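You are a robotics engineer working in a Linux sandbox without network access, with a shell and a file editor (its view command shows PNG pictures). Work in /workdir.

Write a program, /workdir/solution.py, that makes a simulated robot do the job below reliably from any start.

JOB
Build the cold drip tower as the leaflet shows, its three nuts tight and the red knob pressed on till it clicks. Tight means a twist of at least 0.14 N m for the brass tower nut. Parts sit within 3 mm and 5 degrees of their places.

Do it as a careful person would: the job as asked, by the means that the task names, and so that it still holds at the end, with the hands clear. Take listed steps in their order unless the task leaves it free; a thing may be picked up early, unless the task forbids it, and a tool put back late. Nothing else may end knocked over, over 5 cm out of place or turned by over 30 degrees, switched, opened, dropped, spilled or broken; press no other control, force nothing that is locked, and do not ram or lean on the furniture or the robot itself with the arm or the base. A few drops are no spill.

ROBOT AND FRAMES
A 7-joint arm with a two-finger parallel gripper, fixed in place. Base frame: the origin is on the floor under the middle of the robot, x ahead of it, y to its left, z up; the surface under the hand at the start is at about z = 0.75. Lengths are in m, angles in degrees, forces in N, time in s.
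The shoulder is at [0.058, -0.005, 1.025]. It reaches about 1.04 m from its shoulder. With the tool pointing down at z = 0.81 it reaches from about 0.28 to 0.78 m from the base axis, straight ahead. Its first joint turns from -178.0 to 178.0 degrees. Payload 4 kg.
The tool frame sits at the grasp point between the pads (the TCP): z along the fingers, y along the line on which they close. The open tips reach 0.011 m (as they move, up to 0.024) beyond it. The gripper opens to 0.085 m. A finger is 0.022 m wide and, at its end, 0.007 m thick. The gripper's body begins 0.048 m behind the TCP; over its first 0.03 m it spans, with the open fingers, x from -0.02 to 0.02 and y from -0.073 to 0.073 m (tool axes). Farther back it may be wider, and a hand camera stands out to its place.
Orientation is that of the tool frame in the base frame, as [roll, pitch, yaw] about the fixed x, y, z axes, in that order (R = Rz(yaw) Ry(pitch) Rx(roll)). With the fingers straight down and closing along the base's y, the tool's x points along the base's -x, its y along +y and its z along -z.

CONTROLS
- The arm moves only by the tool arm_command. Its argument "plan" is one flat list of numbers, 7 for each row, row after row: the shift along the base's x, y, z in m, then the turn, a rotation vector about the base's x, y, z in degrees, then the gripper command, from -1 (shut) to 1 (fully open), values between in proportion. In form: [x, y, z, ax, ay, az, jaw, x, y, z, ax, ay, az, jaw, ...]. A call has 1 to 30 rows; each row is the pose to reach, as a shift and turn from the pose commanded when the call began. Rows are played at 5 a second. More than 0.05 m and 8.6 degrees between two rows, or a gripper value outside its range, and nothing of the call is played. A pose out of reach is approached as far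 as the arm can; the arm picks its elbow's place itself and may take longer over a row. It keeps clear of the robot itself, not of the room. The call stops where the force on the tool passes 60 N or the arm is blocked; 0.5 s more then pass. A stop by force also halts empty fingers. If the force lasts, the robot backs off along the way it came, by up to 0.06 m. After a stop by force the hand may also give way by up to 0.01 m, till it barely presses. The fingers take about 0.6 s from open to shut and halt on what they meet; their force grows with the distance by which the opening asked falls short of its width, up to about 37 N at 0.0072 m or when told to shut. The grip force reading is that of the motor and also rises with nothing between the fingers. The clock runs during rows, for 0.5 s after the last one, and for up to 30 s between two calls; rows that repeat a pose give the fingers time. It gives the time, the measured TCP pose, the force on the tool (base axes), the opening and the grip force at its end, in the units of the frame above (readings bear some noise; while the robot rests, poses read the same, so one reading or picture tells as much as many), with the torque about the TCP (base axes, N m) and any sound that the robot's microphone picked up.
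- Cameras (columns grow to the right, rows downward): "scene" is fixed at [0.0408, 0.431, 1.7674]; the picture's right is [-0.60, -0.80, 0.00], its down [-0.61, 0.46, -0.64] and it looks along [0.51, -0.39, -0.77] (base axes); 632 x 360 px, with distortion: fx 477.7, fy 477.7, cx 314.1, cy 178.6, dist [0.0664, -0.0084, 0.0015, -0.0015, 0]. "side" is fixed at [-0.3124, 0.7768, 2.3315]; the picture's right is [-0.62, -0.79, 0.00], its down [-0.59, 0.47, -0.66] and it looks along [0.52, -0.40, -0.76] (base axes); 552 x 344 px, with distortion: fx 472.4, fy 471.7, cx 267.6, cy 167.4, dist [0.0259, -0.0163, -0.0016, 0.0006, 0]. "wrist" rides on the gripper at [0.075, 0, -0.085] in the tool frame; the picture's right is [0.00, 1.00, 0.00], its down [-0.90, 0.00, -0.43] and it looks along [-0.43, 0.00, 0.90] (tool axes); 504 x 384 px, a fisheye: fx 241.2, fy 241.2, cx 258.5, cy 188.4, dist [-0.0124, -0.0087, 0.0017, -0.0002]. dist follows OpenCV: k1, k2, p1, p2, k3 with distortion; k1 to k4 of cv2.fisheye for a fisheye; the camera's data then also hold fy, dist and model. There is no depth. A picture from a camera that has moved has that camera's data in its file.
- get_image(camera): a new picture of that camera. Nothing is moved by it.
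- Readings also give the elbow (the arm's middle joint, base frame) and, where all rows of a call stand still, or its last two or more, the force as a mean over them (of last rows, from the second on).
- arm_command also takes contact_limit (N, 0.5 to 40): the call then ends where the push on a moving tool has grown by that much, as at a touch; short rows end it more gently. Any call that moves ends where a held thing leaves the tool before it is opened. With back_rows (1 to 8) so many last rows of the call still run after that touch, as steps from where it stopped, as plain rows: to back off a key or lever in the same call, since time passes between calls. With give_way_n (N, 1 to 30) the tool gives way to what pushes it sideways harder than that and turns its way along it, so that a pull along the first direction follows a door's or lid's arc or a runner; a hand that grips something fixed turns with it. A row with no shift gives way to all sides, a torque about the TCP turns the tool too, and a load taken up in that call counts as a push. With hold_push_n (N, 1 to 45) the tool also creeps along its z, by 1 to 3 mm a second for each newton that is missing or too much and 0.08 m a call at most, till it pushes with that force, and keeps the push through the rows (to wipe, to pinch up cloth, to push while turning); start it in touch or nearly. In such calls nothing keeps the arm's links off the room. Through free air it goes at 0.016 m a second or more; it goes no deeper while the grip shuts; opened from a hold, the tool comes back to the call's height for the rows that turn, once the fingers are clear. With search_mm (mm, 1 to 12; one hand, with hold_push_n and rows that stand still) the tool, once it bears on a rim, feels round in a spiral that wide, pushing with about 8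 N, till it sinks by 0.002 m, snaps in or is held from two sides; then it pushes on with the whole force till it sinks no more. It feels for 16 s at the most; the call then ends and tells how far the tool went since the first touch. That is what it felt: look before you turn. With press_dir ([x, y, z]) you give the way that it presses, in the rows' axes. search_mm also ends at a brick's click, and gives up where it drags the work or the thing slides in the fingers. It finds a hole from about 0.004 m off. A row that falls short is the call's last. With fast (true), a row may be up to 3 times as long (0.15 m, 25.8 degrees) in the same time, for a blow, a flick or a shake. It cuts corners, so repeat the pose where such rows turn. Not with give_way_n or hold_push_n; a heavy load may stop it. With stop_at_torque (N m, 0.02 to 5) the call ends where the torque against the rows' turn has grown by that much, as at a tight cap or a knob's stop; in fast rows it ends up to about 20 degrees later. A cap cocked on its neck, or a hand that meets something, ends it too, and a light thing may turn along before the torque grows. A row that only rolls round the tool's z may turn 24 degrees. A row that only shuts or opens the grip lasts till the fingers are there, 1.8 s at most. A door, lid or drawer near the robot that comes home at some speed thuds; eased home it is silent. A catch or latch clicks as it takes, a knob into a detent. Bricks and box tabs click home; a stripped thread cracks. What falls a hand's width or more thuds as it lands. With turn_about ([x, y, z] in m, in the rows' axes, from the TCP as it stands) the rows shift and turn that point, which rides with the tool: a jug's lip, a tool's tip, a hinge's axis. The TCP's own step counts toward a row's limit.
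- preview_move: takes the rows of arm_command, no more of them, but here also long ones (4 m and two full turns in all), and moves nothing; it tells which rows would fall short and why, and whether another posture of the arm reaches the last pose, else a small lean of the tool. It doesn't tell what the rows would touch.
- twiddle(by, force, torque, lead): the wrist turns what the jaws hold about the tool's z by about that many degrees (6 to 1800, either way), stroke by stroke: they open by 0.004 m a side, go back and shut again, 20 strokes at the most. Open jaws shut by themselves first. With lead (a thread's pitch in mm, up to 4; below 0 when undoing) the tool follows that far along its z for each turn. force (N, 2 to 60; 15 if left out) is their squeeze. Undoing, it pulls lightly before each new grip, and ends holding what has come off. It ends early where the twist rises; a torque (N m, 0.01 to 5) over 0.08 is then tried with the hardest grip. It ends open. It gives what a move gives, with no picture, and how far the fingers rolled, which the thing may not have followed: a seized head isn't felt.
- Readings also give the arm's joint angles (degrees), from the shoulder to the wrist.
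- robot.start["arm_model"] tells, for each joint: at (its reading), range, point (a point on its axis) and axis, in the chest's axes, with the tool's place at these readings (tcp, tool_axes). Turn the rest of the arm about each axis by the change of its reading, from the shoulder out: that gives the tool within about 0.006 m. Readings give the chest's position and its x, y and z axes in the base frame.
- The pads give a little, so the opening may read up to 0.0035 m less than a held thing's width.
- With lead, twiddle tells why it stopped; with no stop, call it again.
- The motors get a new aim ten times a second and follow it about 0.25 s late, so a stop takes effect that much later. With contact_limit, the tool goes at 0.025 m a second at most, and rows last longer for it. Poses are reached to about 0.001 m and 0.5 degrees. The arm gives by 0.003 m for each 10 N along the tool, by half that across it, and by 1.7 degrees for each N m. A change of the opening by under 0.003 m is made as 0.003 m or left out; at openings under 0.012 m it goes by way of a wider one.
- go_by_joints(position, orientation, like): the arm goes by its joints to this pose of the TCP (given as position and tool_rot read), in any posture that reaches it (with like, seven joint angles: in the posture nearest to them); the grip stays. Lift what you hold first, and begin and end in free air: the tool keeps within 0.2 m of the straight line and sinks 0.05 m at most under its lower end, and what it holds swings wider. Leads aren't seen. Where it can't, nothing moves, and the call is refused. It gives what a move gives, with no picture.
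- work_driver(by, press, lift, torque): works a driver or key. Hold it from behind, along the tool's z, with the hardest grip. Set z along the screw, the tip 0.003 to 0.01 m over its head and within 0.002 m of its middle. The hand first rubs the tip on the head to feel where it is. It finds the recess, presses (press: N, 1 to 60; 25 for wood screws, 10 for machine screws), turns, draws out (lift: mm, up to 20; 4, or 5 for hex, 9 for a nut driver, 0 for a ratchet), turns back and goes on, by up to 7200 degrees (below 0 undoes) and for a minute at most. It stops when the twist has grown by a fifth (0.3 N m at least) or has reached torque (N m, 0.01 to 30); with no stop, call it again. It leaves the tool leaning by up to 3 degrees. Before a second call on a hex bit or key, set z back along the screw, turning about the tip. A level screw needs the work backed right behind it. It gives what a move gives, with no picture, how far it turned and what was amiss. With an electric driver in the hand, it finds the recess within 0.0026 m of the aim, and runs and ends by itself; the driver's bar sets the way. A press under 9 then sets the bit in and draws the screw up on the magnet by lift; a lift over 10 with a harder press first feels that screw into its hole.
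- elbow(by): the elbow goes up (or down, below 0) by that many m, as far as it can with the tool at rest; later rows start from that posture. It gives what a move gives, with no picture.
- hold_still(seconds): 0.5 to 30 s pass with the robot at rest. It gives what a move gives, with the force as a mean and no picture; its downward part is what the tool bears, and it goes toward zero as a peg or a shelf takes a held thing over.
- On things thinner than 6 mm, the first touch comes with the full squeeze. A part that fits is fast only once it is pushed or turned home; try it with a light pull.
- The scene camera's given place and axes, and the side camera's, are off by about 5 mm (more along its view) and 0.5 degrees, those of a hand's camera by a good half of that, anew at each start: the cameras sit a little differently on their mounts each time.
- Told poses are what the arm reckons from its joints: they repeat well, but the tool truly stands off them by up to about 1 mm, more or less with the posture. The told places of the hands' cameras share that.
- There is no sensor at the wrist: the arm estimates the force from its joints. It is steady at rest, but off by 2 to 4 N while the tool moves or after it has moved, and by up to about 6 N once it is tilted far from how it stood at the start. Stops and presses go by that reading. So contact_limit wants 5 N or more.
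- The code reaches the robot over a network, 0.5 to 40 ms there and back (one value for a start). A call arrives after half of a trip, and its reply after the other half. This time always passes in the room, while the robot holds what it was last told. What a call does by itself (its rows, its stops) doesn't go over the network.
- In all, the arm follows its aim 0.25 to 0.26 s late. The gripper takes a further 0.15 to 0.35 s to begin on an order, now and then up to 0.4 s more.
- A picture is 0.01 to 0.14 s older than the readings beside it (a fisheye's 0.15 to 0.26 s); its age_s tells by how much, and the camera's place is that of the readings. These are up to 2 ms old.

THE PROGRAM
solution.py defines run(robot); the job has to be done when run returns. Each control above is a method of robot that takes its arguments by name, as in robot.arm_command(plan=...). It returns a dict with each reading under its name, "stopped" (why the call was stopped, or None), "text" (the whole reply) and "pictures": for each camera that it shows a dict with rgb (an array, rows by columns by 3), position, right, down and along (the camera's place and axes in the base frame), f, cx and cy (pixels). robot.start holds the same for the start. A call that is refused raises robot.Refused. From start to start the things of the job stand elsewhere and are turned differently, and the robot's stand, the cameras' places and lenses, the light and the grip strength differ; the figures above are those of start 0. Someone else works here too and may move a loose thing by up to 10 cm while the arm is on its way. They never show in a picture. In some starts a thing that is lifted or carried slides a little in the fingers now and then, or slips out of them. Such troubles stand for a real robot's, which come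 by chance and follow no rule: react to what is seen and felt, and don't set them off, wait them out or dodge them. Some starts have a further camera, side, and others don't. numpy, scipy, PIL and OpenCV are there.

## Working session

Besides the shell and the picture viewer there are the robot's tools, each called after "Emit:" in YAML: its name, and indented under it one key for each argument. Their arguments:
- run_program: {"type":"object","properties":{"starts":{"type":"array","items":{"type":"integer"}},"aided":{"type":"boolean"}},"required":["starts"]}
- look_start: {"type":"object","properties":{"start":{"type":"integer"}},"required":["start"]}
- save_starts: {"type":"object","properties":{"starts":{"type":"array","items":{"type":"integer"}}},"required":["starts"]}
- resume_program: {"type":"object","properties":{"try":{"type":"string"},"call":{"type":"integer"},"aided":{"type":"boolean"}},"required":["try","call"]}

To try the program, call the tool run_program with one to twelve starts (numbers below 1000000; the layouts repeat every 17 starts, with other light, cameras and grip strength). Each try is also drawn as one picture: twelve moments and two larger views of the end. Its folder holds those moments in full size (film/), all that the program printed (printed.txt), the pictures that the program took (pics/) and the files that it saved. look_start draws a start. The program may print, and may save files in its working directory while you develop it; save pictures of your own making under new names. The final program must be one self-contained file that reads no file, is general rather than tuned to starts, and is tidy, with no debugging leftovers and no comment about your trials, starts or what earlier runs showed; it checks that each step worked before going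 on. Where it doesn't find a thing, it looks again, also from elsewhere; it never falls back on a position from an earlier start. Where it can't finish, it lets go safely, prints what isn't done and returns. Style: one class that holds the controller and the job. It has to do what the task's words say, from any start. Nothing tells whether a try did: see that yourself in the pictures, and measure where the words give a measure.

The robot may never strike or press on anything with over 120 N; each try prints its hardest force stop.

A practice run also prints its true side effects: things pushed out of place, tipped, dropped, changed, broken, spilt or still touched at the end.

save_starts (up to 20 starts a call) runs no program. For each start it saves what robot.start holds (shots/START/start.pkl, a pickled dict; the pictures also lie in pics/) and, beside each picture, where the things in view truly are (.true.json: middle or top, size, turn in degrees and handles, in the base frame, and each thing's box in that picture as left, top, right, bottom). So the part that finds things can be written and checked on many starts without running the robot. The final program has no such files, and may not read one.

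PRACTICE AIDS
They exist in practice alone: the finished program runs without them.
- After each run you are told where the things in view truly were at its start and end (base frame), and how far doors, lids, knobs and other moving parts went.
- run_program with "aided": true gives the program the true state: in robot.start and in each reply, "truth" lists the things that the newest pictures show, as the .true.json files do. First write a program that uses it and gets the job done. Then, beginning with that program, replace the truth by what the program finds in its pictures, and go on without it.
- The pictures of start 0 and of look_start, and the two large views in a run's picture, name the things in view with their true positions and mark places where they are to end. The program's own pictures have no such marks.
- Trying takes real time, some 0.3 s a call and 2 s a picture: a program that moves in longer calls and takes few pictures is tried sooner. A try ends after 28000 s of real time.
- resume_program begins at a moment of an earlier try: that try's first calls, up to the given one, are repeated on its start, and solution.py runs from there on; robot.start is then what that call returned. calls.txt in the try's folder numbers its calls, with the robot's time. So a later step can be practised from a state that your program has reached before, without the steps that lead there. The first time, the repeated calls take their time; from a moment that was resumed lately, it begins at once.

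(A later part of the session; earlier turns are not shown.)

```bash
cd /workdir && ls -la src dev && cat src/00_head.py src/05_picture.py
```

```text
dev:
total 88
drwxr-xr-x  3 agent agent 4096 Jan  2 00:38 .
drwxr-xr-x 11 agent agent 4096 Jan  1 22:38 ..
drwxr-xr-x  2 agent agent 4096 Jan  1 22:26 __pycache__
-rw-r--r--  1 agent agent 3550 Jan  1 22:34 ba.py
-rw-r--r--  1 agent agent 1964 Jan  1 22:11 cam.py
-rw-r--r--  1 agent agent 1112 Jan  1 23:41 crop.py
-rw-r--r--  1 agent agent 1034 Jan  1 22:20 hand.py
-rw-r--r--  1 agent agent 1002 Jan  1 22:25 ikchk.py
-rw-r--r--  1 agent agent 1488 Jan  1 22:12 kin.py
-rw-r--r--  1 agent agent 1544 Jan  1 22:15 lib.py
-rw-r--r--  1 agent agent  605 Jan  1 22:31 mont.py
-rw-r--r--  1 agent agent 1038 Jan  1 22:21 ortho.py
-rw-r--r--  1 agent agent 2460 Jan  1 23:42 rz.py
-rw-r--r--  1 agent agent  744 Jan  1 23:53 t1.py
-rw-r--r--  1 agent agent 1922 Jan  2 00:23 t2.py
-rw-r--r--  1 agent agent  877 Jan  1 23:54 t3.py
-rw-r--r--  1 agent agent 2492 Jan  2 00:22 t4.py
-rw-r--r--  1 agent agent 1234 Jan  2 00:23 t5.py
-rw-r--r--  1 agent agent 1239 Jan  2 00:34 t6.py
-rw-r--r--  1 agent agent  820 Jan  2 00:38 t7.py
-rw-r--r--  1 agent agent  895 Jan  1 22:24 top.py
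-rw-r--r--  1 agent agent 2769 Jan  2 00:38 v.py

src:
total 64
drwxr-xr-x  2 agent agent  4096 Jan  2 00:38 .
drwxr-xr-x 11 agent agent  4096 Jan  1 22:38 ..
-rw-r--r--  1 agent agent  3695 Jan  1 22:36 00_head.py
-rw-r--r--  1 agent agent  5024 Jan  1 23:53 05_picture.py
-rw-r--r--  1 agent agent  7158 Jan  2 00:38 10_parts.py
-rw-r--r--  1 agent agent 12506 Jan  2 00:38 20_arm.py
-rw-r--r--  1 agent agent 12531 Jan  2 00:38 30_eye.py
-rw-r--r--  1 agent agent  3108 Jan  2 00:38 40_plan.py
"""Builds the cold drip tower of the leaflet, guided by the wrist camera and by touch.

Lengths are in m and angles in degrees, except joint angles, which are in radians.
"""
import itertools
from types import SimpleNamespace as Record

import cv2
import numpy as np
from scipy.optimize import least_squares
from scipy.spatial.transform import Rotation

MM = 0.001
UP = np.array([0.0, 0.0, 1.0])
TABLE = 0.75
FULL_WIDTH = 0.085
HAND_LENGTH = 0.31


def unit(v):
    return v / (np.linalg.norm(v, axis=-1, keepdims=True) + 1e-12)


def level(angle):
    """Horizontal unit vectors at these compass angles."""
    a = np.radians(angle)
    return np.stack([np.cos(a), np.sin(a), 0 * a], -1)


def bearing(v):
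    return np.degrees(np.arctan2(v[..., 1], v[..., 0]))


def span(v):
    """Horizontal length."""
    return np.hypot(v[..., 0], v[..., 1])


def wrap(angle, period=360.0):
    return (angle + period / 2) % period - period / 2


def turn(vector):
    return Rotation.from_rotvec(vector, degrees=True).as_matrix()


def turn_between(R0, R1):
    return Rotation.from_matrix(R1 @ np.swapaxes(R0, -1, -2)).as_rotvec(degrees=True)


def aim(heading, lean):
    """Tool axes with the camera on the heading's side and the fingers leaning that way."""
    heading, lean = np.broadcast_arrays(np.asarray(heading, float), np.radians(lean)[...])
    z = level(heading) * np.sin(lean)[..., None] - UP * np.cos(lean)[..., None]
    y = level(heading - 90)
    return np.stack([np.cross(y, z), y, z], -1)


def at_height(p, z):
    return np.array([p[0], p[1], z])


def balls(corner, opposite, radius):
    """Spheres (x, y, z, radius) that fill a box."""
    axes = []
    for low, high in np.sort([corner, opposite], 0).T:
        room = max(high - low - 2 * radius, 0)
        axes.append((low + high - room) / 2 + np.linspace(0, room, int(np.ceil(room / radius / 1.3)) + 1))
    return np.array([(*c, radius) for c in itertools.product(*axes)])


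def link(start, end, half_depth, radius):
    """Spheres that fill a finger link running between two (y, z) points of the tool frame."""
    count = int(np.ceil(np.linalg.norm(np.subtract(end, start)) / radius / 1.3)) + 1
    across = balls((-half_depth, 0, 0), (half_depth, 0, 0), radius)[:, 0]
    return np.array([(x, y, z, radius) for y, z in np.linspace(start, end, count) for x in across])


def tip_reach(width):
    """How far the fingertips stand beyond the TCP at this opening."""
    return np.sqrt(0.05715 ** 2 - (width / 2 - 0.0049) ** 2) - 0.032


def hand_shape(width):
    """The hand at this opening as spheres in the tool frame."""
    half, tip = width / 2 / MM, tip_reach(width) / MM
    knee = (half + 26, tip - 48)
    root = (np.interp(half, [0, 9.5, 31], [57, 60, 64]), np.interp(half, [0, 9.5, 31, 42.5], [-66, -72, -85, -92]))
    finger = np.vstack([
        balls((-11, half, tip - 38), (11, half + 7, tip), 3.5),
        link((half + 9, tip - 23), (half + 9, tip - 38), 11, 4.5),
        link((half + 8, tip - 46), knee, 13.5, 6.5),
        link(knee, root, 13.5, 6.5),
        link(root, (34, -92), 13.5, 7),
        link((half + 8, tip - 52), (13, -84), 19.5, 6)])
    body = np.vstack([
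        balls((-20, -22, -49), (20, 22, -80), 8),
        balls((-30, -42, -80), (30, 42, -106), 13),
        balls((-55, -16, -86), (-30, 16, -122), 7),
        balls((33, -45, -150), (72, 45, -172), 11),
        [(82, y, -101, 16) for y in (-4, 4)],
        [(x, y, z, 8) for x, z in np.linspace((37, -123), (72, -108), 5) for y in (-6, 6)],
        [(0, 0, z, 38.5) for z in range(-122, -240, -16)],
        [(0, 0, z, 48) for z in range(-250, -340, -22)]])
    return np.vstack([finger, finger * [1, -1, 1, 1], body]) * MM

def remounted(view, mount):
    """The same view from a camera that is shifted and turned by this much, in its own axes."""
    return Record(**{**vars(view), "eye": view.eye + view.R @ mount[:3], "R": view.R @ turn(mount[3:])})


def project(view, points):
    x, y, z = np.moveaxis((points - view.eye) @ view.R, -1, 0)
    off_axis = np.hypot(x, y) + 1e-12
    angle = np.minimum(np.arctan2(off_axis, z), 1.5)
    scale = angle * np.polyval([*view.dist[::-1], 1], angle ** 2) / off_axis
    return np.stack([x * scale, y * scale], -1) * view.f + view.centre


def lookup(image, pixels, method=cv2.INTER_LINEAR):
    """Values of an image at a two-dimensional array of pixel places; zero outside it."""
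    return cv2.remap(image, pixels.astype(np.float32), None, method)


def edge_field(image, clear):
    """Cosine and sine of twice the edge normal's angle, fading to zero where there is no edge."""
    dx, dy = cv2.Scharr(image, -1, 1, 0) / 32, cv2.Scharr(image, -1, 0, 1) / 32
    xx, yy, xy = (dx * dx).sum(2), (dy * dy).sum(2), (dx * dy).sum(2)
    grain = np.median((xx + yy)[clear]) if clear.any() else 0
    return np.dstack([xx - yy, 2 * xy]) * (clear / (xx + yy + 4 * grain + 3))[..., None].astype(np.float32)


def nearest_edges(view, pixels, normals, reach):
    """How far along its normal each pixel is from a marked edge, and whether there is one in reach."""
    steps = np.arange(-reach - 1.25, reach + 1.3, 0.25)
    profile = lookup(view.image, pixels[:, None] + steps[:, None] * normals[:, None], cv2.INTER_CUBIC)
    slope = np.linalg.norm(profile[:, 6:] - profile[:, :-6], axis=2)
    before, here, after, steps = slope[:, :-2], slope[:, 1:-1], slope[:, 2:], steps[4:-4]
    merit = np.where((here >= before) & (here > after), np.sqrt(here) * np.exp(-(steps / reach) ** 2), 0)
    best = np.arange(len(pixels)), merit.argmax(1)
    fraction = (before - after)[best] / np.minimum(before - 2 * here + after, -1e-6)[best] / 2
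    return steps[best[1]] + 0.25 * fraction, np.where(merit[best] > 0, np.clip(here[best] / 12 - 0.4, 0, 1), 0)


def trace(view, outline, p, R):
    """For a stack of poses: an outline's points, their pixels and normals, and which face the camera."""
    points, along, facing = (outline[:, i:i + 3] @ np.swapaxes(R, 1, 2) for i in (0, 3, 6))
    points, girth = points + p[:, None], outline[:, 9:]
    side = np.cross(along, view.eye - points)
    ratio = np.minimum(np.abs(girth) / np.linalg.norm(side, axis=2, keepdims=True), 1)
    points = points + np.abs(girth) * ratio * np.cross(unit(side), along) + girth * np.sqrt(1 - ratio ** 2) * unit(side)
    pixels = project(view, points)
    normals = unit(project(view, points + 0.1 * MM * along) - pixels)[..., ::-1] * [1, -1]
    return points, pixels, normals, ((facing * unit(view.eye - points)).sum(2) > -0.02) & (ratio[..., 0] < 0.6)


def circle(radius, z, centre=(0, 0), angles=None, solid=False):
    """Outline rows (point, tangent, facing, girth) of a level circle; sizes in mm.

    A circle low on a solid part shows only on the side that faces the camera."""
    if angles is None:
        angles = np.linspace(0, 360, int(np.clip(2.4 * radius, 14, 60)), endpoint=False)
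    out = level(np.asarray(angles, float))
    return np.hstack([(radius * out + (*centre, z)) * MM, np.cross(UP, out), out * solid, 0 * out[:, :1]])


def wall(radius, low, high, centre=(0, 0), spacing=6):
    """Outline rows of the two flanks of an upright cylinder; sizes in mm."""
    heights = np.linspace(low, high, int((high - low) / spacing) + 2)
    return np.array([(*centre, z, *UP / MM, 0, 0, 0, girth) for z in heights for girth in (-radius, radius)]) * MM


def turned(outline, R):
    return np.hstack([outline[:, i:i + 3] @ R.T for i in (0, 3, 6)] + [outline[:, 9:]])


def joint_outline(group):
    """The outline of several things together, about the first one's foot."""
    return np.vstack([turned(thing.kind.outline, thing.R) + [*thing.p - group[0].p, *[0] * 7] for thing in group])


def displace(group, motion):
    """Shifts several things together and turns them about the first one's foot."""
    pivot, R = group[0].p, turn(motion[3:])
    for thing in group:
        thing.p, thing.R = pivot + R @ (thing.p - pivot) + motion[:3], R @ thing.R


def columns_of(thing):
    """A standing thing as upright cylinders (x, y, radius, top)."""
    solids = thing.kind.solids
    spots = thing.p + (solids[:, :3] * [1, 1, 0]) @ thing.R.T
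    return np.c_[spots[:, :2], solids[:, 2], spots[:, 2] + solids[:, 3]]


def spheres_of(kind):
    """A part as spheres about its foot."""
    found = []
    for x, y, radius, top in kind.solids:
        size = min(radius, 0.006)
        for z in np.linspace(size, max(top - size, size), int(top / size / 1.6) + 1):
            for ring in np.arange(radius - size, -MM, -1.6 * size):
                angles = np.linspace(0, 360, int(5 * ring / size) + 2)[1:]
                found += [(*centre, size) for centre in (x, y, z) + ring * level(angles)]
    return np.array(found)
```

```bash
cd /workdir && cat src/10_parts.py src/20_arm.py
```

```text
ROD_CIRCLE = 0.062
ROD_TOP = 1.004
THIRDS = np.array([0.0, 120.0, 240.0])
ROD_SPOTS = ROD_CIRCLE / MM * level(THIRDS)[:, :2]


def kind(name, count, solids, outline, rings=(), face=None, tint=None, grip=(0, 0, 0), **more):
    """A kind of part; sizes in mm, from the middle of its foot.

    solids: upright cylinders (x, y, radius, top) that contain it. outline: the edges that it shows.
    rings: the circles (radius, height) by which it is first found. face: points that show its tint.
    grip: the width between the pads, their height, and how far the fingertips reach past that."""
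    solids = np.array(solids, float) * MM
    width, grip_height, grip_depth = np.array(grip) * MM
    return Record(**{
        "name": name, "count": count, "solids": solids, "outline": np.vstack(outline), "rings": np.array(rings) * MM,
        "face": face, "tint": tint, "width": width, "grip_height": grip_height, "grip_depth": grip_depth,
        "height": solids[:, 3].max(), "radius": (span(solids) + solids[:, 2]).max(), "stands_at": TABLE,
        "glass": False, "three_armed": False, **more})


def shelf_outline():
    arm = np.vstack([
        circle(44, 12, angles=np.arange(26, 95, 5.2)), circle(3.7, 12, (62, 0)),
        circle(13, 12, (62, 0), np.arange(-75, 76, 15)),
        [np.r_[np.array([x, side * (19.2 - x / 10), 12]) * MM, unit(np.array([10, -side, 0])), 0, 0, 0, 0]
         for x in (47, 52, 57) for side in (-1, 1)]])
    return [circle(24.3, 12)] + [turned(arm, turn(UP * angle)) for angle in THIRDS]


BASE = kind("base", 1, [(0, 0, 80, 16), (0, 0, 38, 22)] + [(*spot, 3, 254) for spot in ROD_SPOTS],
            [circle(79.4, 15), circle(33.1, 20.7), circle(38.1, 20.7)]
            + [row for spot in ROD_SPOTS for row in (wall(2.75, 30, 251, spot, 9), circle(2.35, 254, spot))],
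            [(79.4, 15), (33.1, 20), (38.1, 20)], three_armed=True)
SHELF = kind("shelf", 2, [(0, 0, 44, 12)] + [(*spot * k, 13.5, 12) for spot in ROD_SPOTS for k in (0.75, 1)],
             shelf_outline(), [(24.3, 12), (44, 12)], grip=(20, 10, 7), three_armed=True)
PILLAR = kind("pillar", 6, [(0, 0, 9, 100)],
              [circle(8.8, 100), circle(3.4, 100), wall(8.7, 10, 95, spacing=9), circle(8.7, 0, solid=True)],
              [(8.8, 100), (3.4, 100)], grip=(17.5, 88, 14), stands_at=TABLE + 0.01)
CARAFE = kind("carafe", 1, [(0, 0, 31.7, 70)], [circle(27.1, 70), circle(24.2, 70), circle(31.9, 51), circle(31.9, 38)],
              [(26, 70), (31.9, 51), (31.9, 38)], circle(31.5, 44), (-0.33, 0.13, 0.03), (63, 50, 14), glass=True)
FUNNEL = kind("funnel", 1, [(0, 0, 28, 17)], [circle(28.1, 17)],
              [(28.1, 17)], circle(20, 15), (-0.16, 0.7, 0.47), (56, 16.5, 6))
DISH = kind("dish", 1, [(0, 0, 30.5, 14.5)], [circle(30.5, 14.5)],
            [(30.5, 14.5)], circle(14, 6), (0.5, 0.14, 0.04), (60, 11, 7))
LID = kind("lid", 1, [(0, 0, 31, 16)], [circle(31.1, 16), circle(3.9, 16)],
           [(31.1, 16), (3.9, 16)], circle(18, 16), (-0.1, 0.31, 0.24), (63, 14.5, 4.5))
AMBER = kind("amber glass", 1, [(0, 0, 28, 62)], [circle(28, 62), circle(25.2, 62), circle(28, 14), wall(28, 20, 56)],
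             [(28, 62), (28, 14)], circle(15, 30), (-0.28, 0.29, 0.4), (55, 50, 12), glass=True)
BLUE = kind("blue glass", 1, [(0, 0, 31.9, 78)],
            [circle(31.9, 78), circle(29, 78), circle(31.6, 14), wall(31.6, 20, 72), circle(7.9, 19.6)],
            [(31.6, 78), (31.6, 14)], circle(18, 40), (-0.13, -0.17, -0.3), (63.5, 64, 12), glass=True)
FILTER = kind("filter", 1, [(0, 0, 19.5, 4), (0, 0, 5.6, 54)],
              [circle(19.4, 4), circle(5.4, 54, angles=np.arange(0, 360, 12)), wall(1.8, 14, 42, spacing=4)],
              [(19.4, 4), (5.4, 54)], circle(12, 4), (0.08, 0.08, -0.05), (11.5, 50, 7))
NUT = kind("nut", 3, [(0, 0, 10.5, 14.8)], [circle(10.5, 14.8), circle(3.2, 14.8), wall(10.5, 6, 12)],
           [(10.5, 12)], circle(6.8, 14.8), (-0.08, 0.25, 0.58), (21, 11.5, 8))
KNOB = kind("knob", 1, [(0, 0, 9.6, 14)], [circle(9.3, 14), circle(9.6, 0.5, solid=True), wall(9.6, 3, 10)],
            [(9.4, 12)], circle(4.5, 14), (-0.12, 0.62, 0.39), (19.3, 11.5, 8))
NEEDLE = kind("needle", 1, [(0, 0, 3.5, 100), (0, 0, 6.5, 32)],
              [circle(3.3, 100), wall(3.4, 42, 97, spacing=5), circle(6.3, 30)],
              [], wall(0, 45, 95), (-0.55, 0.06, 0.38), (7, 92, 8), stands_at=TABLE + 0.012)
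RACK = kind("rack", 1, [(x, y, 27, 10) for x in range(-50, 101, 25) for y in (-25, 25)]
            + [(x, y, 5, 35) for x in (-50, 0, 50) for y in (-26, 26)] + [(98, 0, 12, 28)], [circle(11, 26, (98, 0))])
KINDS = [BASE, SHELF, PILLAR, CARAFE, FUNNEL, DISH, LID, AMBER, BLUE, FILTER, NUT, KNOB, NEEDLE]


def step(part, on, seat, entry, leans, rod=None, offsets=(0,)):
    """A step of the leaflet: the part, what centres it, the height of its foot when home and when it first
    meets the tower, the hand's leans that suit it, and which rod it goes on, counted from the farthest."""
    return Record(kind=part, on=on, seat=TABLE + seat * MM, entry=TABLE + entry * MM, leans=leans, rod=rod,
                  offsets=np.array(offsets) * MM)


STEPS = [
    step(CARAFE, BASE, 16, 23, (-5, 0, -10, 5), offsets=(0, 4, -4)),
    step(FUNNEL, CARAFE, 79, 86, (-5, 0, -10, 5), offsets=(0, 4, -4)),
    *[step(PILLAR, BASE, 16, 254, (58, 64, 52, 70), rod) for rod in range(3)],
    step(SHELF, BASE, 116, 254, (0, 5, -5, 10, -10)),
    step(AMBER, SHELF, 114, 128, (0, 5, -5, 10), offsets=(0, 4, -4)),
    step(FILTER, AMBER, 118, 176, (0, 5, -5, 10)),
    step(DISH, AMBER, 173, 176, (0, 8, 15)),
    *[step(PILLAR, BASE, 128, 254, (25, 35, 45), rod) for rod in range(3)],
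    step(SHELF, BASE, 228, 254, (15, 10, 20, 25)),
    *[step(NUT, BASE, 245.5, 254, (0,), rod) for rod in range(3)],
    step(BLUE, SHELF, 226, 240, (10, 0, 20, 30)),
    step(NEEDLE, BLUE, 230, 248, (0, 8, 15, 25)),
    step(LID, BLUE, 298.3, 330, (10, 0, 20)),
    step(KNOB, NEEDLE, 320.4, 330, (0, 8, 15))]

ON_TABLE = np.diag([3 * MM, 3 * MM, 0, 0, 0, 3])[[0, 1, 5]]
MOUNT_DOUBT = np.diag([3 * MM, 3 * MM, 7 * MM, 0.4, 0.4, 0.4])
OPPONENTS = np.array([[1 / 3, 1, 0.5], [1 / 3, -1, 0.5], [1 / 3, 0, -1]])
ARM_ROOM = 0.56
LEAST_GAP = 2 * MM
PICK_SPARE, PLACE_SPARE = 16 * MM, 8 * MM
CELL = 2 * MM
MAP = np.stack(np.meshgrid(np.arange(-0.4, 1.1, CELL), np.arange(-1.05, 1.05, CELL), [0.0]), -1)[:, :, 0]


def cell_of(points):
    return (points[..., :2] - MAP[0, 0, :2]) / CELL


def grips_for(part, leans, offsets=(0,)):
    """Ways to hold a part, as TCP poses in its own frame; the best first. A shelf is held by its ring."""
    spots = [(np.zeros(3), 0)]
    if part is SHELF:
        spots = [(0.034 * level(angle), angle + side) for angle in (60, 54, 66, 48, 72, 42, 78) for side in (90, -90)]
    grips = []
    for (rank, lean), offset, (spot, heading) in itertools.product(enumerate(leans), offsets, spots):
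        R = aim(heading, lean)
        height = max(part.grip_height, 3 * MM - part.grip_depth * R[2, 2] + 0.011 * abs(R[2, 0]))
        p = spot + UP * height - R @ [offset, 0, tip_reach(part.width) - part.grip_depth]
        grips.append(Record(p=p, R=R, cost=0.5 * MM * rank + 0.2 * abs(offset)))
    return grips



class TowerBuilder:
    """The controller of arm and camera, and the job."""

    def __init__(self, robot):
        self.robot = robot
        self.now = robot.start
        self.jaw = 1.0
        self.things = []
        self.base = self.rack = self.held = self.grip = None
        self.bare = self.top = None
        self.room = np.float32(ARM_ROOM - span(MAP))
        self.mount = np.zeros(6)
        model, chest = self.now["arm_model"], np.array(self.now["chest axes"]).T
        self.zero = np.radians(model["at"])
        self.limits = np.radians(model["range"])
        self.pivots = np.array(model["point"]) @ chest.T + self.now["chest position"]
        self.axes = unit(np.array(model["axis"]) @ chest.T)
        self.tool_at_zero = chest @ model["tcp"] + self.now["chest position"], chest @ np.array(model["tool_axes"]).T
        self.shoulder = at_height(self.pivots[0], self.pivots[1][2])

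    # ------------------------------------------------------------------ readings and plain moves

    @property
    def p(self):
        return np.array(self.now["position"])

    @property
    def R(self):
        return Rotation.from_euler("xyz", self.now["tool_rot"], degrees=True).as_matrix()

    @property
    def q(self):
        return np.radians(self.now["joint angles"])

    @property
    def width(self):
        return float(np.clip(self.now["opening"], 0, FULL_WIDTH))

    @property
    def force(self):
        return np.array(self.now["ft_force"])

    def play(self, rows, **options):
        """Runs rows of shift and turn with the present grip; tells whether they all ran."""
        plan = [float(v) for row in rows for v in (*row, self.jaw)]
        self.now = self.robot.arm_command(plan=plan, **options)
        return not self.now["stopped"] and "out of reach" not in self.now["text"]

    def shift(self, by, twist=(0, 0, 0), step=0.03, **options):
        """Moves the tool in a straight line; tells whether it got there."""
        whole = np.concatenate([by, twist])
        count = int(max(1, np.ceil(np.linalg.norm(by) / step), np.ceil(np.linalg.norm(twist) / 6)))
        for done in range(0, count, 30):
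            if not self.play([whole * (i + 1) / count for i in range(min(30, count - done))], **options):
                return False
        return True

    def move(self, p, R=None, **options):
        return self.shift(p - self.p, np.zeros(3) if R is None else turn_between(self.R, R), **options)

    def settle(self, p, R):
        """Moves to a pose in free air and takes out what the arm has left of the error."""
        for _ in range(3):
            if not self.move(p, R):
                return False
            if np.linalg.norm(p - self.p) < 0.25 * MM and np.linalg.norm(turn_between(self.R, R)) < 0.15:
                break
        return True

    def set_jaws(self, width):
        self.jaw = float(np.clip(2 * width / FULL_WIDTH - 1, -1, 1))
        self.play([np.zeros(6)] * 2)

    def rest(self):
        self.now = self.robot.hold_still(seconds=0.5)

    # ------------------------------------------------------------------ kinematics and clearance

    def forward(self, q):
        """TCP, tool axes, joint points and joint axes for a stack of postures."""
        R, t = np.tile(np.eye(3), (len(q), 1, 1)), np.zeros((len(q), 3))
        points, axes = [], []
        for pivot, axis, angle in zip(self.pivots, self.axes, (q - self.zero).T):
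            points.append(R @ pivot + t)
            axes.append(R @ axis)
            cross = np.cross(np.eye(3), axis)
            R = R @ (np.eye(3) + np.sin(angle)[:, None, None] * cross + (1 - np.cos(angle))[:, None, None] * (cross @ cross))
            t = points[-1] - R @ pivot
        return R @ self.tool_at_zero[0] + t, R @ self.tool_at_zero[1], np.stack(points, 1), np.stack(axes, 1)

    def elbow_up(self, p, R):
        """Rough postures for a stack of poses, with the arm in one upright plane."""
        upper, fore = np.linalg.norm(self.pivots[[3, 5]] - self.pivots[[1, 3]], axis=1)
        wrist = p - HAND_LENGTH * R[:, :, 2] - self.shoulder
        far = np.clip(np.linalg.norm(wrist, axis=1), 0.2, upper + fore - 0.002)
        q = np.zeros((len(p), 7))
        q[:, 0] = np.arctan2(wrist[:, 1], wrist[:, 0])
        q[:, 1] = np.arctan2(span(wrist), wrist[:, 2]) - np.arccos((upper ** 2 + far ** 2 - fore ** 2) / (2 * upper * far))
        q[:, 3] = np.arccos((far ** 2 - upper ** 2 - fore ** 2) / (2 * upper * fore))
        rest = Rotation.from_euler("ZY", np.c_[q[:, 0], q[:, 1] + q[:, 3]]).inv().as_matrix() @ (R * [-1, -1, 1])
        q[:, 4] = -np.arctan(rest[:, 1, 2] / (rest[:, 0, 2] + 1e-9))
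        q[:, 5] = np.arctan2(rest[:, 0, 2] * np.cos(q[:, 4]) - rest[:, 1, 2] * np.sin(q[:, 4]), rest[:, 2, 2])
        rest = Rotation.from_euler("ZY", np.c_[-q[:, 4], q[:, 5]]).inv().as_matrix() @ rest
        q[:, 6] = -np.arctan2(rest[:, 1, 0], rest[:, 0, 0])
        flipped = wrap(q * [1, 1, 1, 1, 1, -1, 1] + [0, 0, 0, 0, np.pi, 0, np.pi], 2 * np.pi)
        nearer = np.linalg.norm(flipped - self.q, axis=1) < np.linalg.norm(q - self.q, axis=1)
        fits = np.all(np.abs(flipped[:, [4, 6]]) < np.radians([135, 155]), 1)
        return np.where((fits & (nearer | (np.abs(q[:, 6]) > np.radians(165))))[:, None], flipped, q)

    def inverse(self, p, R, q=None):
        """Postures for a stack of poses, followed up from q if given, and which of them are usable."""
        q = self.elbow_up(p, R) if q is None else q
        for _ in range(8):
            tcp, axes_now, points, axes = self.forward(q)
            error = np.hstack([p - tcp, 0.3 * np.radians(turn_between(axes_now, R))])
            J = np.concatenate([np.cross(axes, tcp[:, None] - points), 0.3 * axes], 2)
            step = (J @ np.linalg.solve(np.swapaxes(J, 1, 2) @ J + 1e-4 * np.eye(6), error[..., None]))[..., 0]
            q = q + step * np.minimum(1, 0.3 / (np.abs(step).max(1, keepdims=True) + 1e-9))
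        spare = np.degrees(np.minimum(q - self.limits[:, 0], self.limits[:, 1] - q))
        usable = (np.linalg.norm(error, axis=1) < 0.5 * MM) & np.all(spare > [5, 5, 5, 4, 6, 3, 6], 1)
        return q, usable & (q[:, 3] > np.radians(14)) & (span(points[:, 5] - self.shoulder) > 0.2)

    def columns(self, skip=()):
        """Everything that stands about, as upright cylinders (x, y, radius, top)."""
        standing = [thing for thing in self.things if not any(thing is other for other in (*skip, self.held))]
        return np.vstack([np.zeros((0, 4))] + [columns_of(thing) for thing in standing])

    def clearance(self, q, spheres, columns, landing=False):
        """Least distance from spheres in the tool frame, and from the forearm, to the surroundings.

        For the end of a way straight down (landing), what stays wholly under the hand does not count."""
        tcp, R, joints, _ = self.forward(q)
        forearm = joints[:, [3]] + np.linspace(0, 1, 8)[:, None] * (joints[:, [5]] - joints[:, [3]])
        centres = np.float32(np.concatenate([tcp[:, None] + spheres[:, :3] @ np.swapaxes(R, 1, 2), forearm], 1))
        radii = np.float32(np.concatenate([spheres[:, 3], np.full(8, 0.055)]))
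        lowest = (centres[..., 2] - radii).min(1)
        gap = np.where(landing & (lowest > TABLE + LEAST_GAP), 1, lowest - TABLE)
        gap = np.minimum(gap, (lookup(self.room, cell_of(centres)) - radii).min(1))
        for x, y, radius, top in np.float32(columns):
            near = (lowest < top + (0.5 * MM if landing else 0.05)) & (span(tcp - (x, y, 0)) < 0.45)
            out = np.hypot(centres[near, :, 0] - x, centres[near, :, 1] - y) - radius
            over = centres[near, :, 2] - top
            apart = np.where((out > 0) & (over > 0), np.hypot(out, over), np.maximum(out, over))
            gap[near] = np.minimum(gap[near], (apart - radii).min(1))
        return gap

    def load_shape(self):
        """The hand as it is, with what it holds."""
        spheres = hand_shape(self.width)
        if self.held:
            load = spheres_of(self.held.kind)
            load[:, :3] = (load[:, :3] - self.grip.p) @ self.grip.R
            spheres = np.vstack([spheres, load])
        return spheres

    def climb(self, q, height, sidestep=np.zeros(3)):
        """Postures that lead from q straight up to this height, drawn in only as far as the reach asks."""
        p, R = (v[0] for v in self.forward(q[None])[:2])
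        route = [q]
        for z in np.linspace(p[2], height, int(np.ceil((height - p[2]) / 0.04)) + 1)[1:] if height > p[2] else ():
            wrist = at_height(p, z) + sidestep * min((z - p[2]) / 0.1, 1) - HAND_LENGTH * R[:, 2] - self.shoulder
            distance = np.clip(span(wrist), 0.23, np.sqrt(max(0.725 ** 2 - wrist[2] ** 2, 0.08)))
            goal = self.shoulder + at_height(wrist * distance / span(wrist), wrist[2]) + HAND_LENGTH * R[:, 2]
            posture = self.inverse(goal[None], R[None], route[-1][None])[0][0]
            route.append(np.clip(posture, self.limits[:, 0] + 0.03, self.limits[:, 1] - 0.03))
        return route

    @staticmethod
    def filled_in(route, pitch):
        legs = [np.linspace(a, b, int(np.abs(b - a).max() / pitch) + 2)[1:] for a, b in zip(route, route[1:])]
        return np.vstack([route[0], *legs])

    def route_margin(self, route, spheres, columns):
        """By how much a route of postures keeps more distance than is wanted, at its worst place."""
        path = self.filled_in(route, 0.04)
        gap, tcp = self.clearance(path, spheres, columns), self.forward(path)[0]
        from_ends = [min(0.6 * gap[end], gap[end] - MM) + 0.04 * np.abs(path - path[end]).max(1) for end in (0, -1)]
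        wanted = np.minimum(0.025, np.minimum(*from_ends))
        return min((gap - wanted).min(), span(tcp - self.shoulder).min() - 0.2)

    def travel(self, goal):
        """Goes to a posture, over or round whatever stands in the way."""
        spheres, columns, chance = self.load_shape(), self.columns(), np.random.default_rng(0)
        heights = [(0, 0), (0.95, 0), (0, 0.95), (0.95, 0.95), (1.12, 0), (0, 1.12), (1.12, 0.95), (0.95, 1.12),
                   (1.12, 1.12), (1.2, 1.2), (1.27, 1.27)]
        best = -1, None
        for attempt in range(len(heights) * 6):
            sidesteps = chance.normal(0, 0.07, (2, 3)) * [1, 1, 0] * (attempt >= len(heights))
            first, second = heights[attempt % len(heights)]
            route = self.climb(self.q, first, sidesteps[0]) + self.climb(goal, second, sidesteps[1])[::-1]
            best = max(best, (self.route_margin(route, spheres, columns), route), key=lambda entry: entry[0])
            if best[0] >= 0:
                break
        if best[0] < -0.012:
            raise RuntimeError("there is no free way for the arm")
        self.follow(best[1], spheres, columns)

    def follow(self, route, spheres, columns):
        """Takes the tool along a route; where the arm has room, its elbow is brought back to the route too."""
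        path = self.filled_in(route, 0.01)
        tcp, R = self.forward(path)[:2]
        pace = np.maximum(np.linalg.norm(np.diff(tcp, axis=0), axis=1) / 0.035,
                          np.linalg.norm(turn_between(R[:-1], R[1:]), axis=1) / 6)
        rows = np.append(np.flatnonzero(np.diff(np.cumsum(pace) // 1)), len(path) - 1)
        for part in np.array_split(rows, len(rows) // 18 + 1):
            self.play(np.hstack([tcp[part] - self.p, turn_between(self.R, R[part])]))
            if self.now["stopped"]:
                raise RuntimeError("the arm was stopped on its way: %s" % self.now["stopped"])
            wanted = path[part[-1]]
            elbows = self.forward(np.array([self.q, wanted]))[2][:, 3]
            astray = np.linalg.norm(self.p - tcp[part[-1]]) > 0.01 or np.linalg.norm(turn_between(self.R, R[part[-1]])) > 4
            if astray or np.linalg.norm(elbows[0] - elbows[1]) > 0.09:
                has_room = self.clearance(np.linspace(self.q, wanted, 12), spheres, columns).min() > 0.02
                if not (has_room and self.go_by_joints(wanted)) and astray:
                    raise RuntimeError("the arm could not follow its way")

    def go_by_joints(self, q):
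        tcp, R = (v[0] for v in self.forward(q[None])[:2])
        try:
            self.now = self.robot.go_by_joints(
                position=tcp.tolist(), orientation=Rotation.from_matrix(R).as_euler("xyz", degrees=True).tolist(),
                like=np.degrees(q).tolist())
        except self.robot.Refused:
            return False
        return True
```

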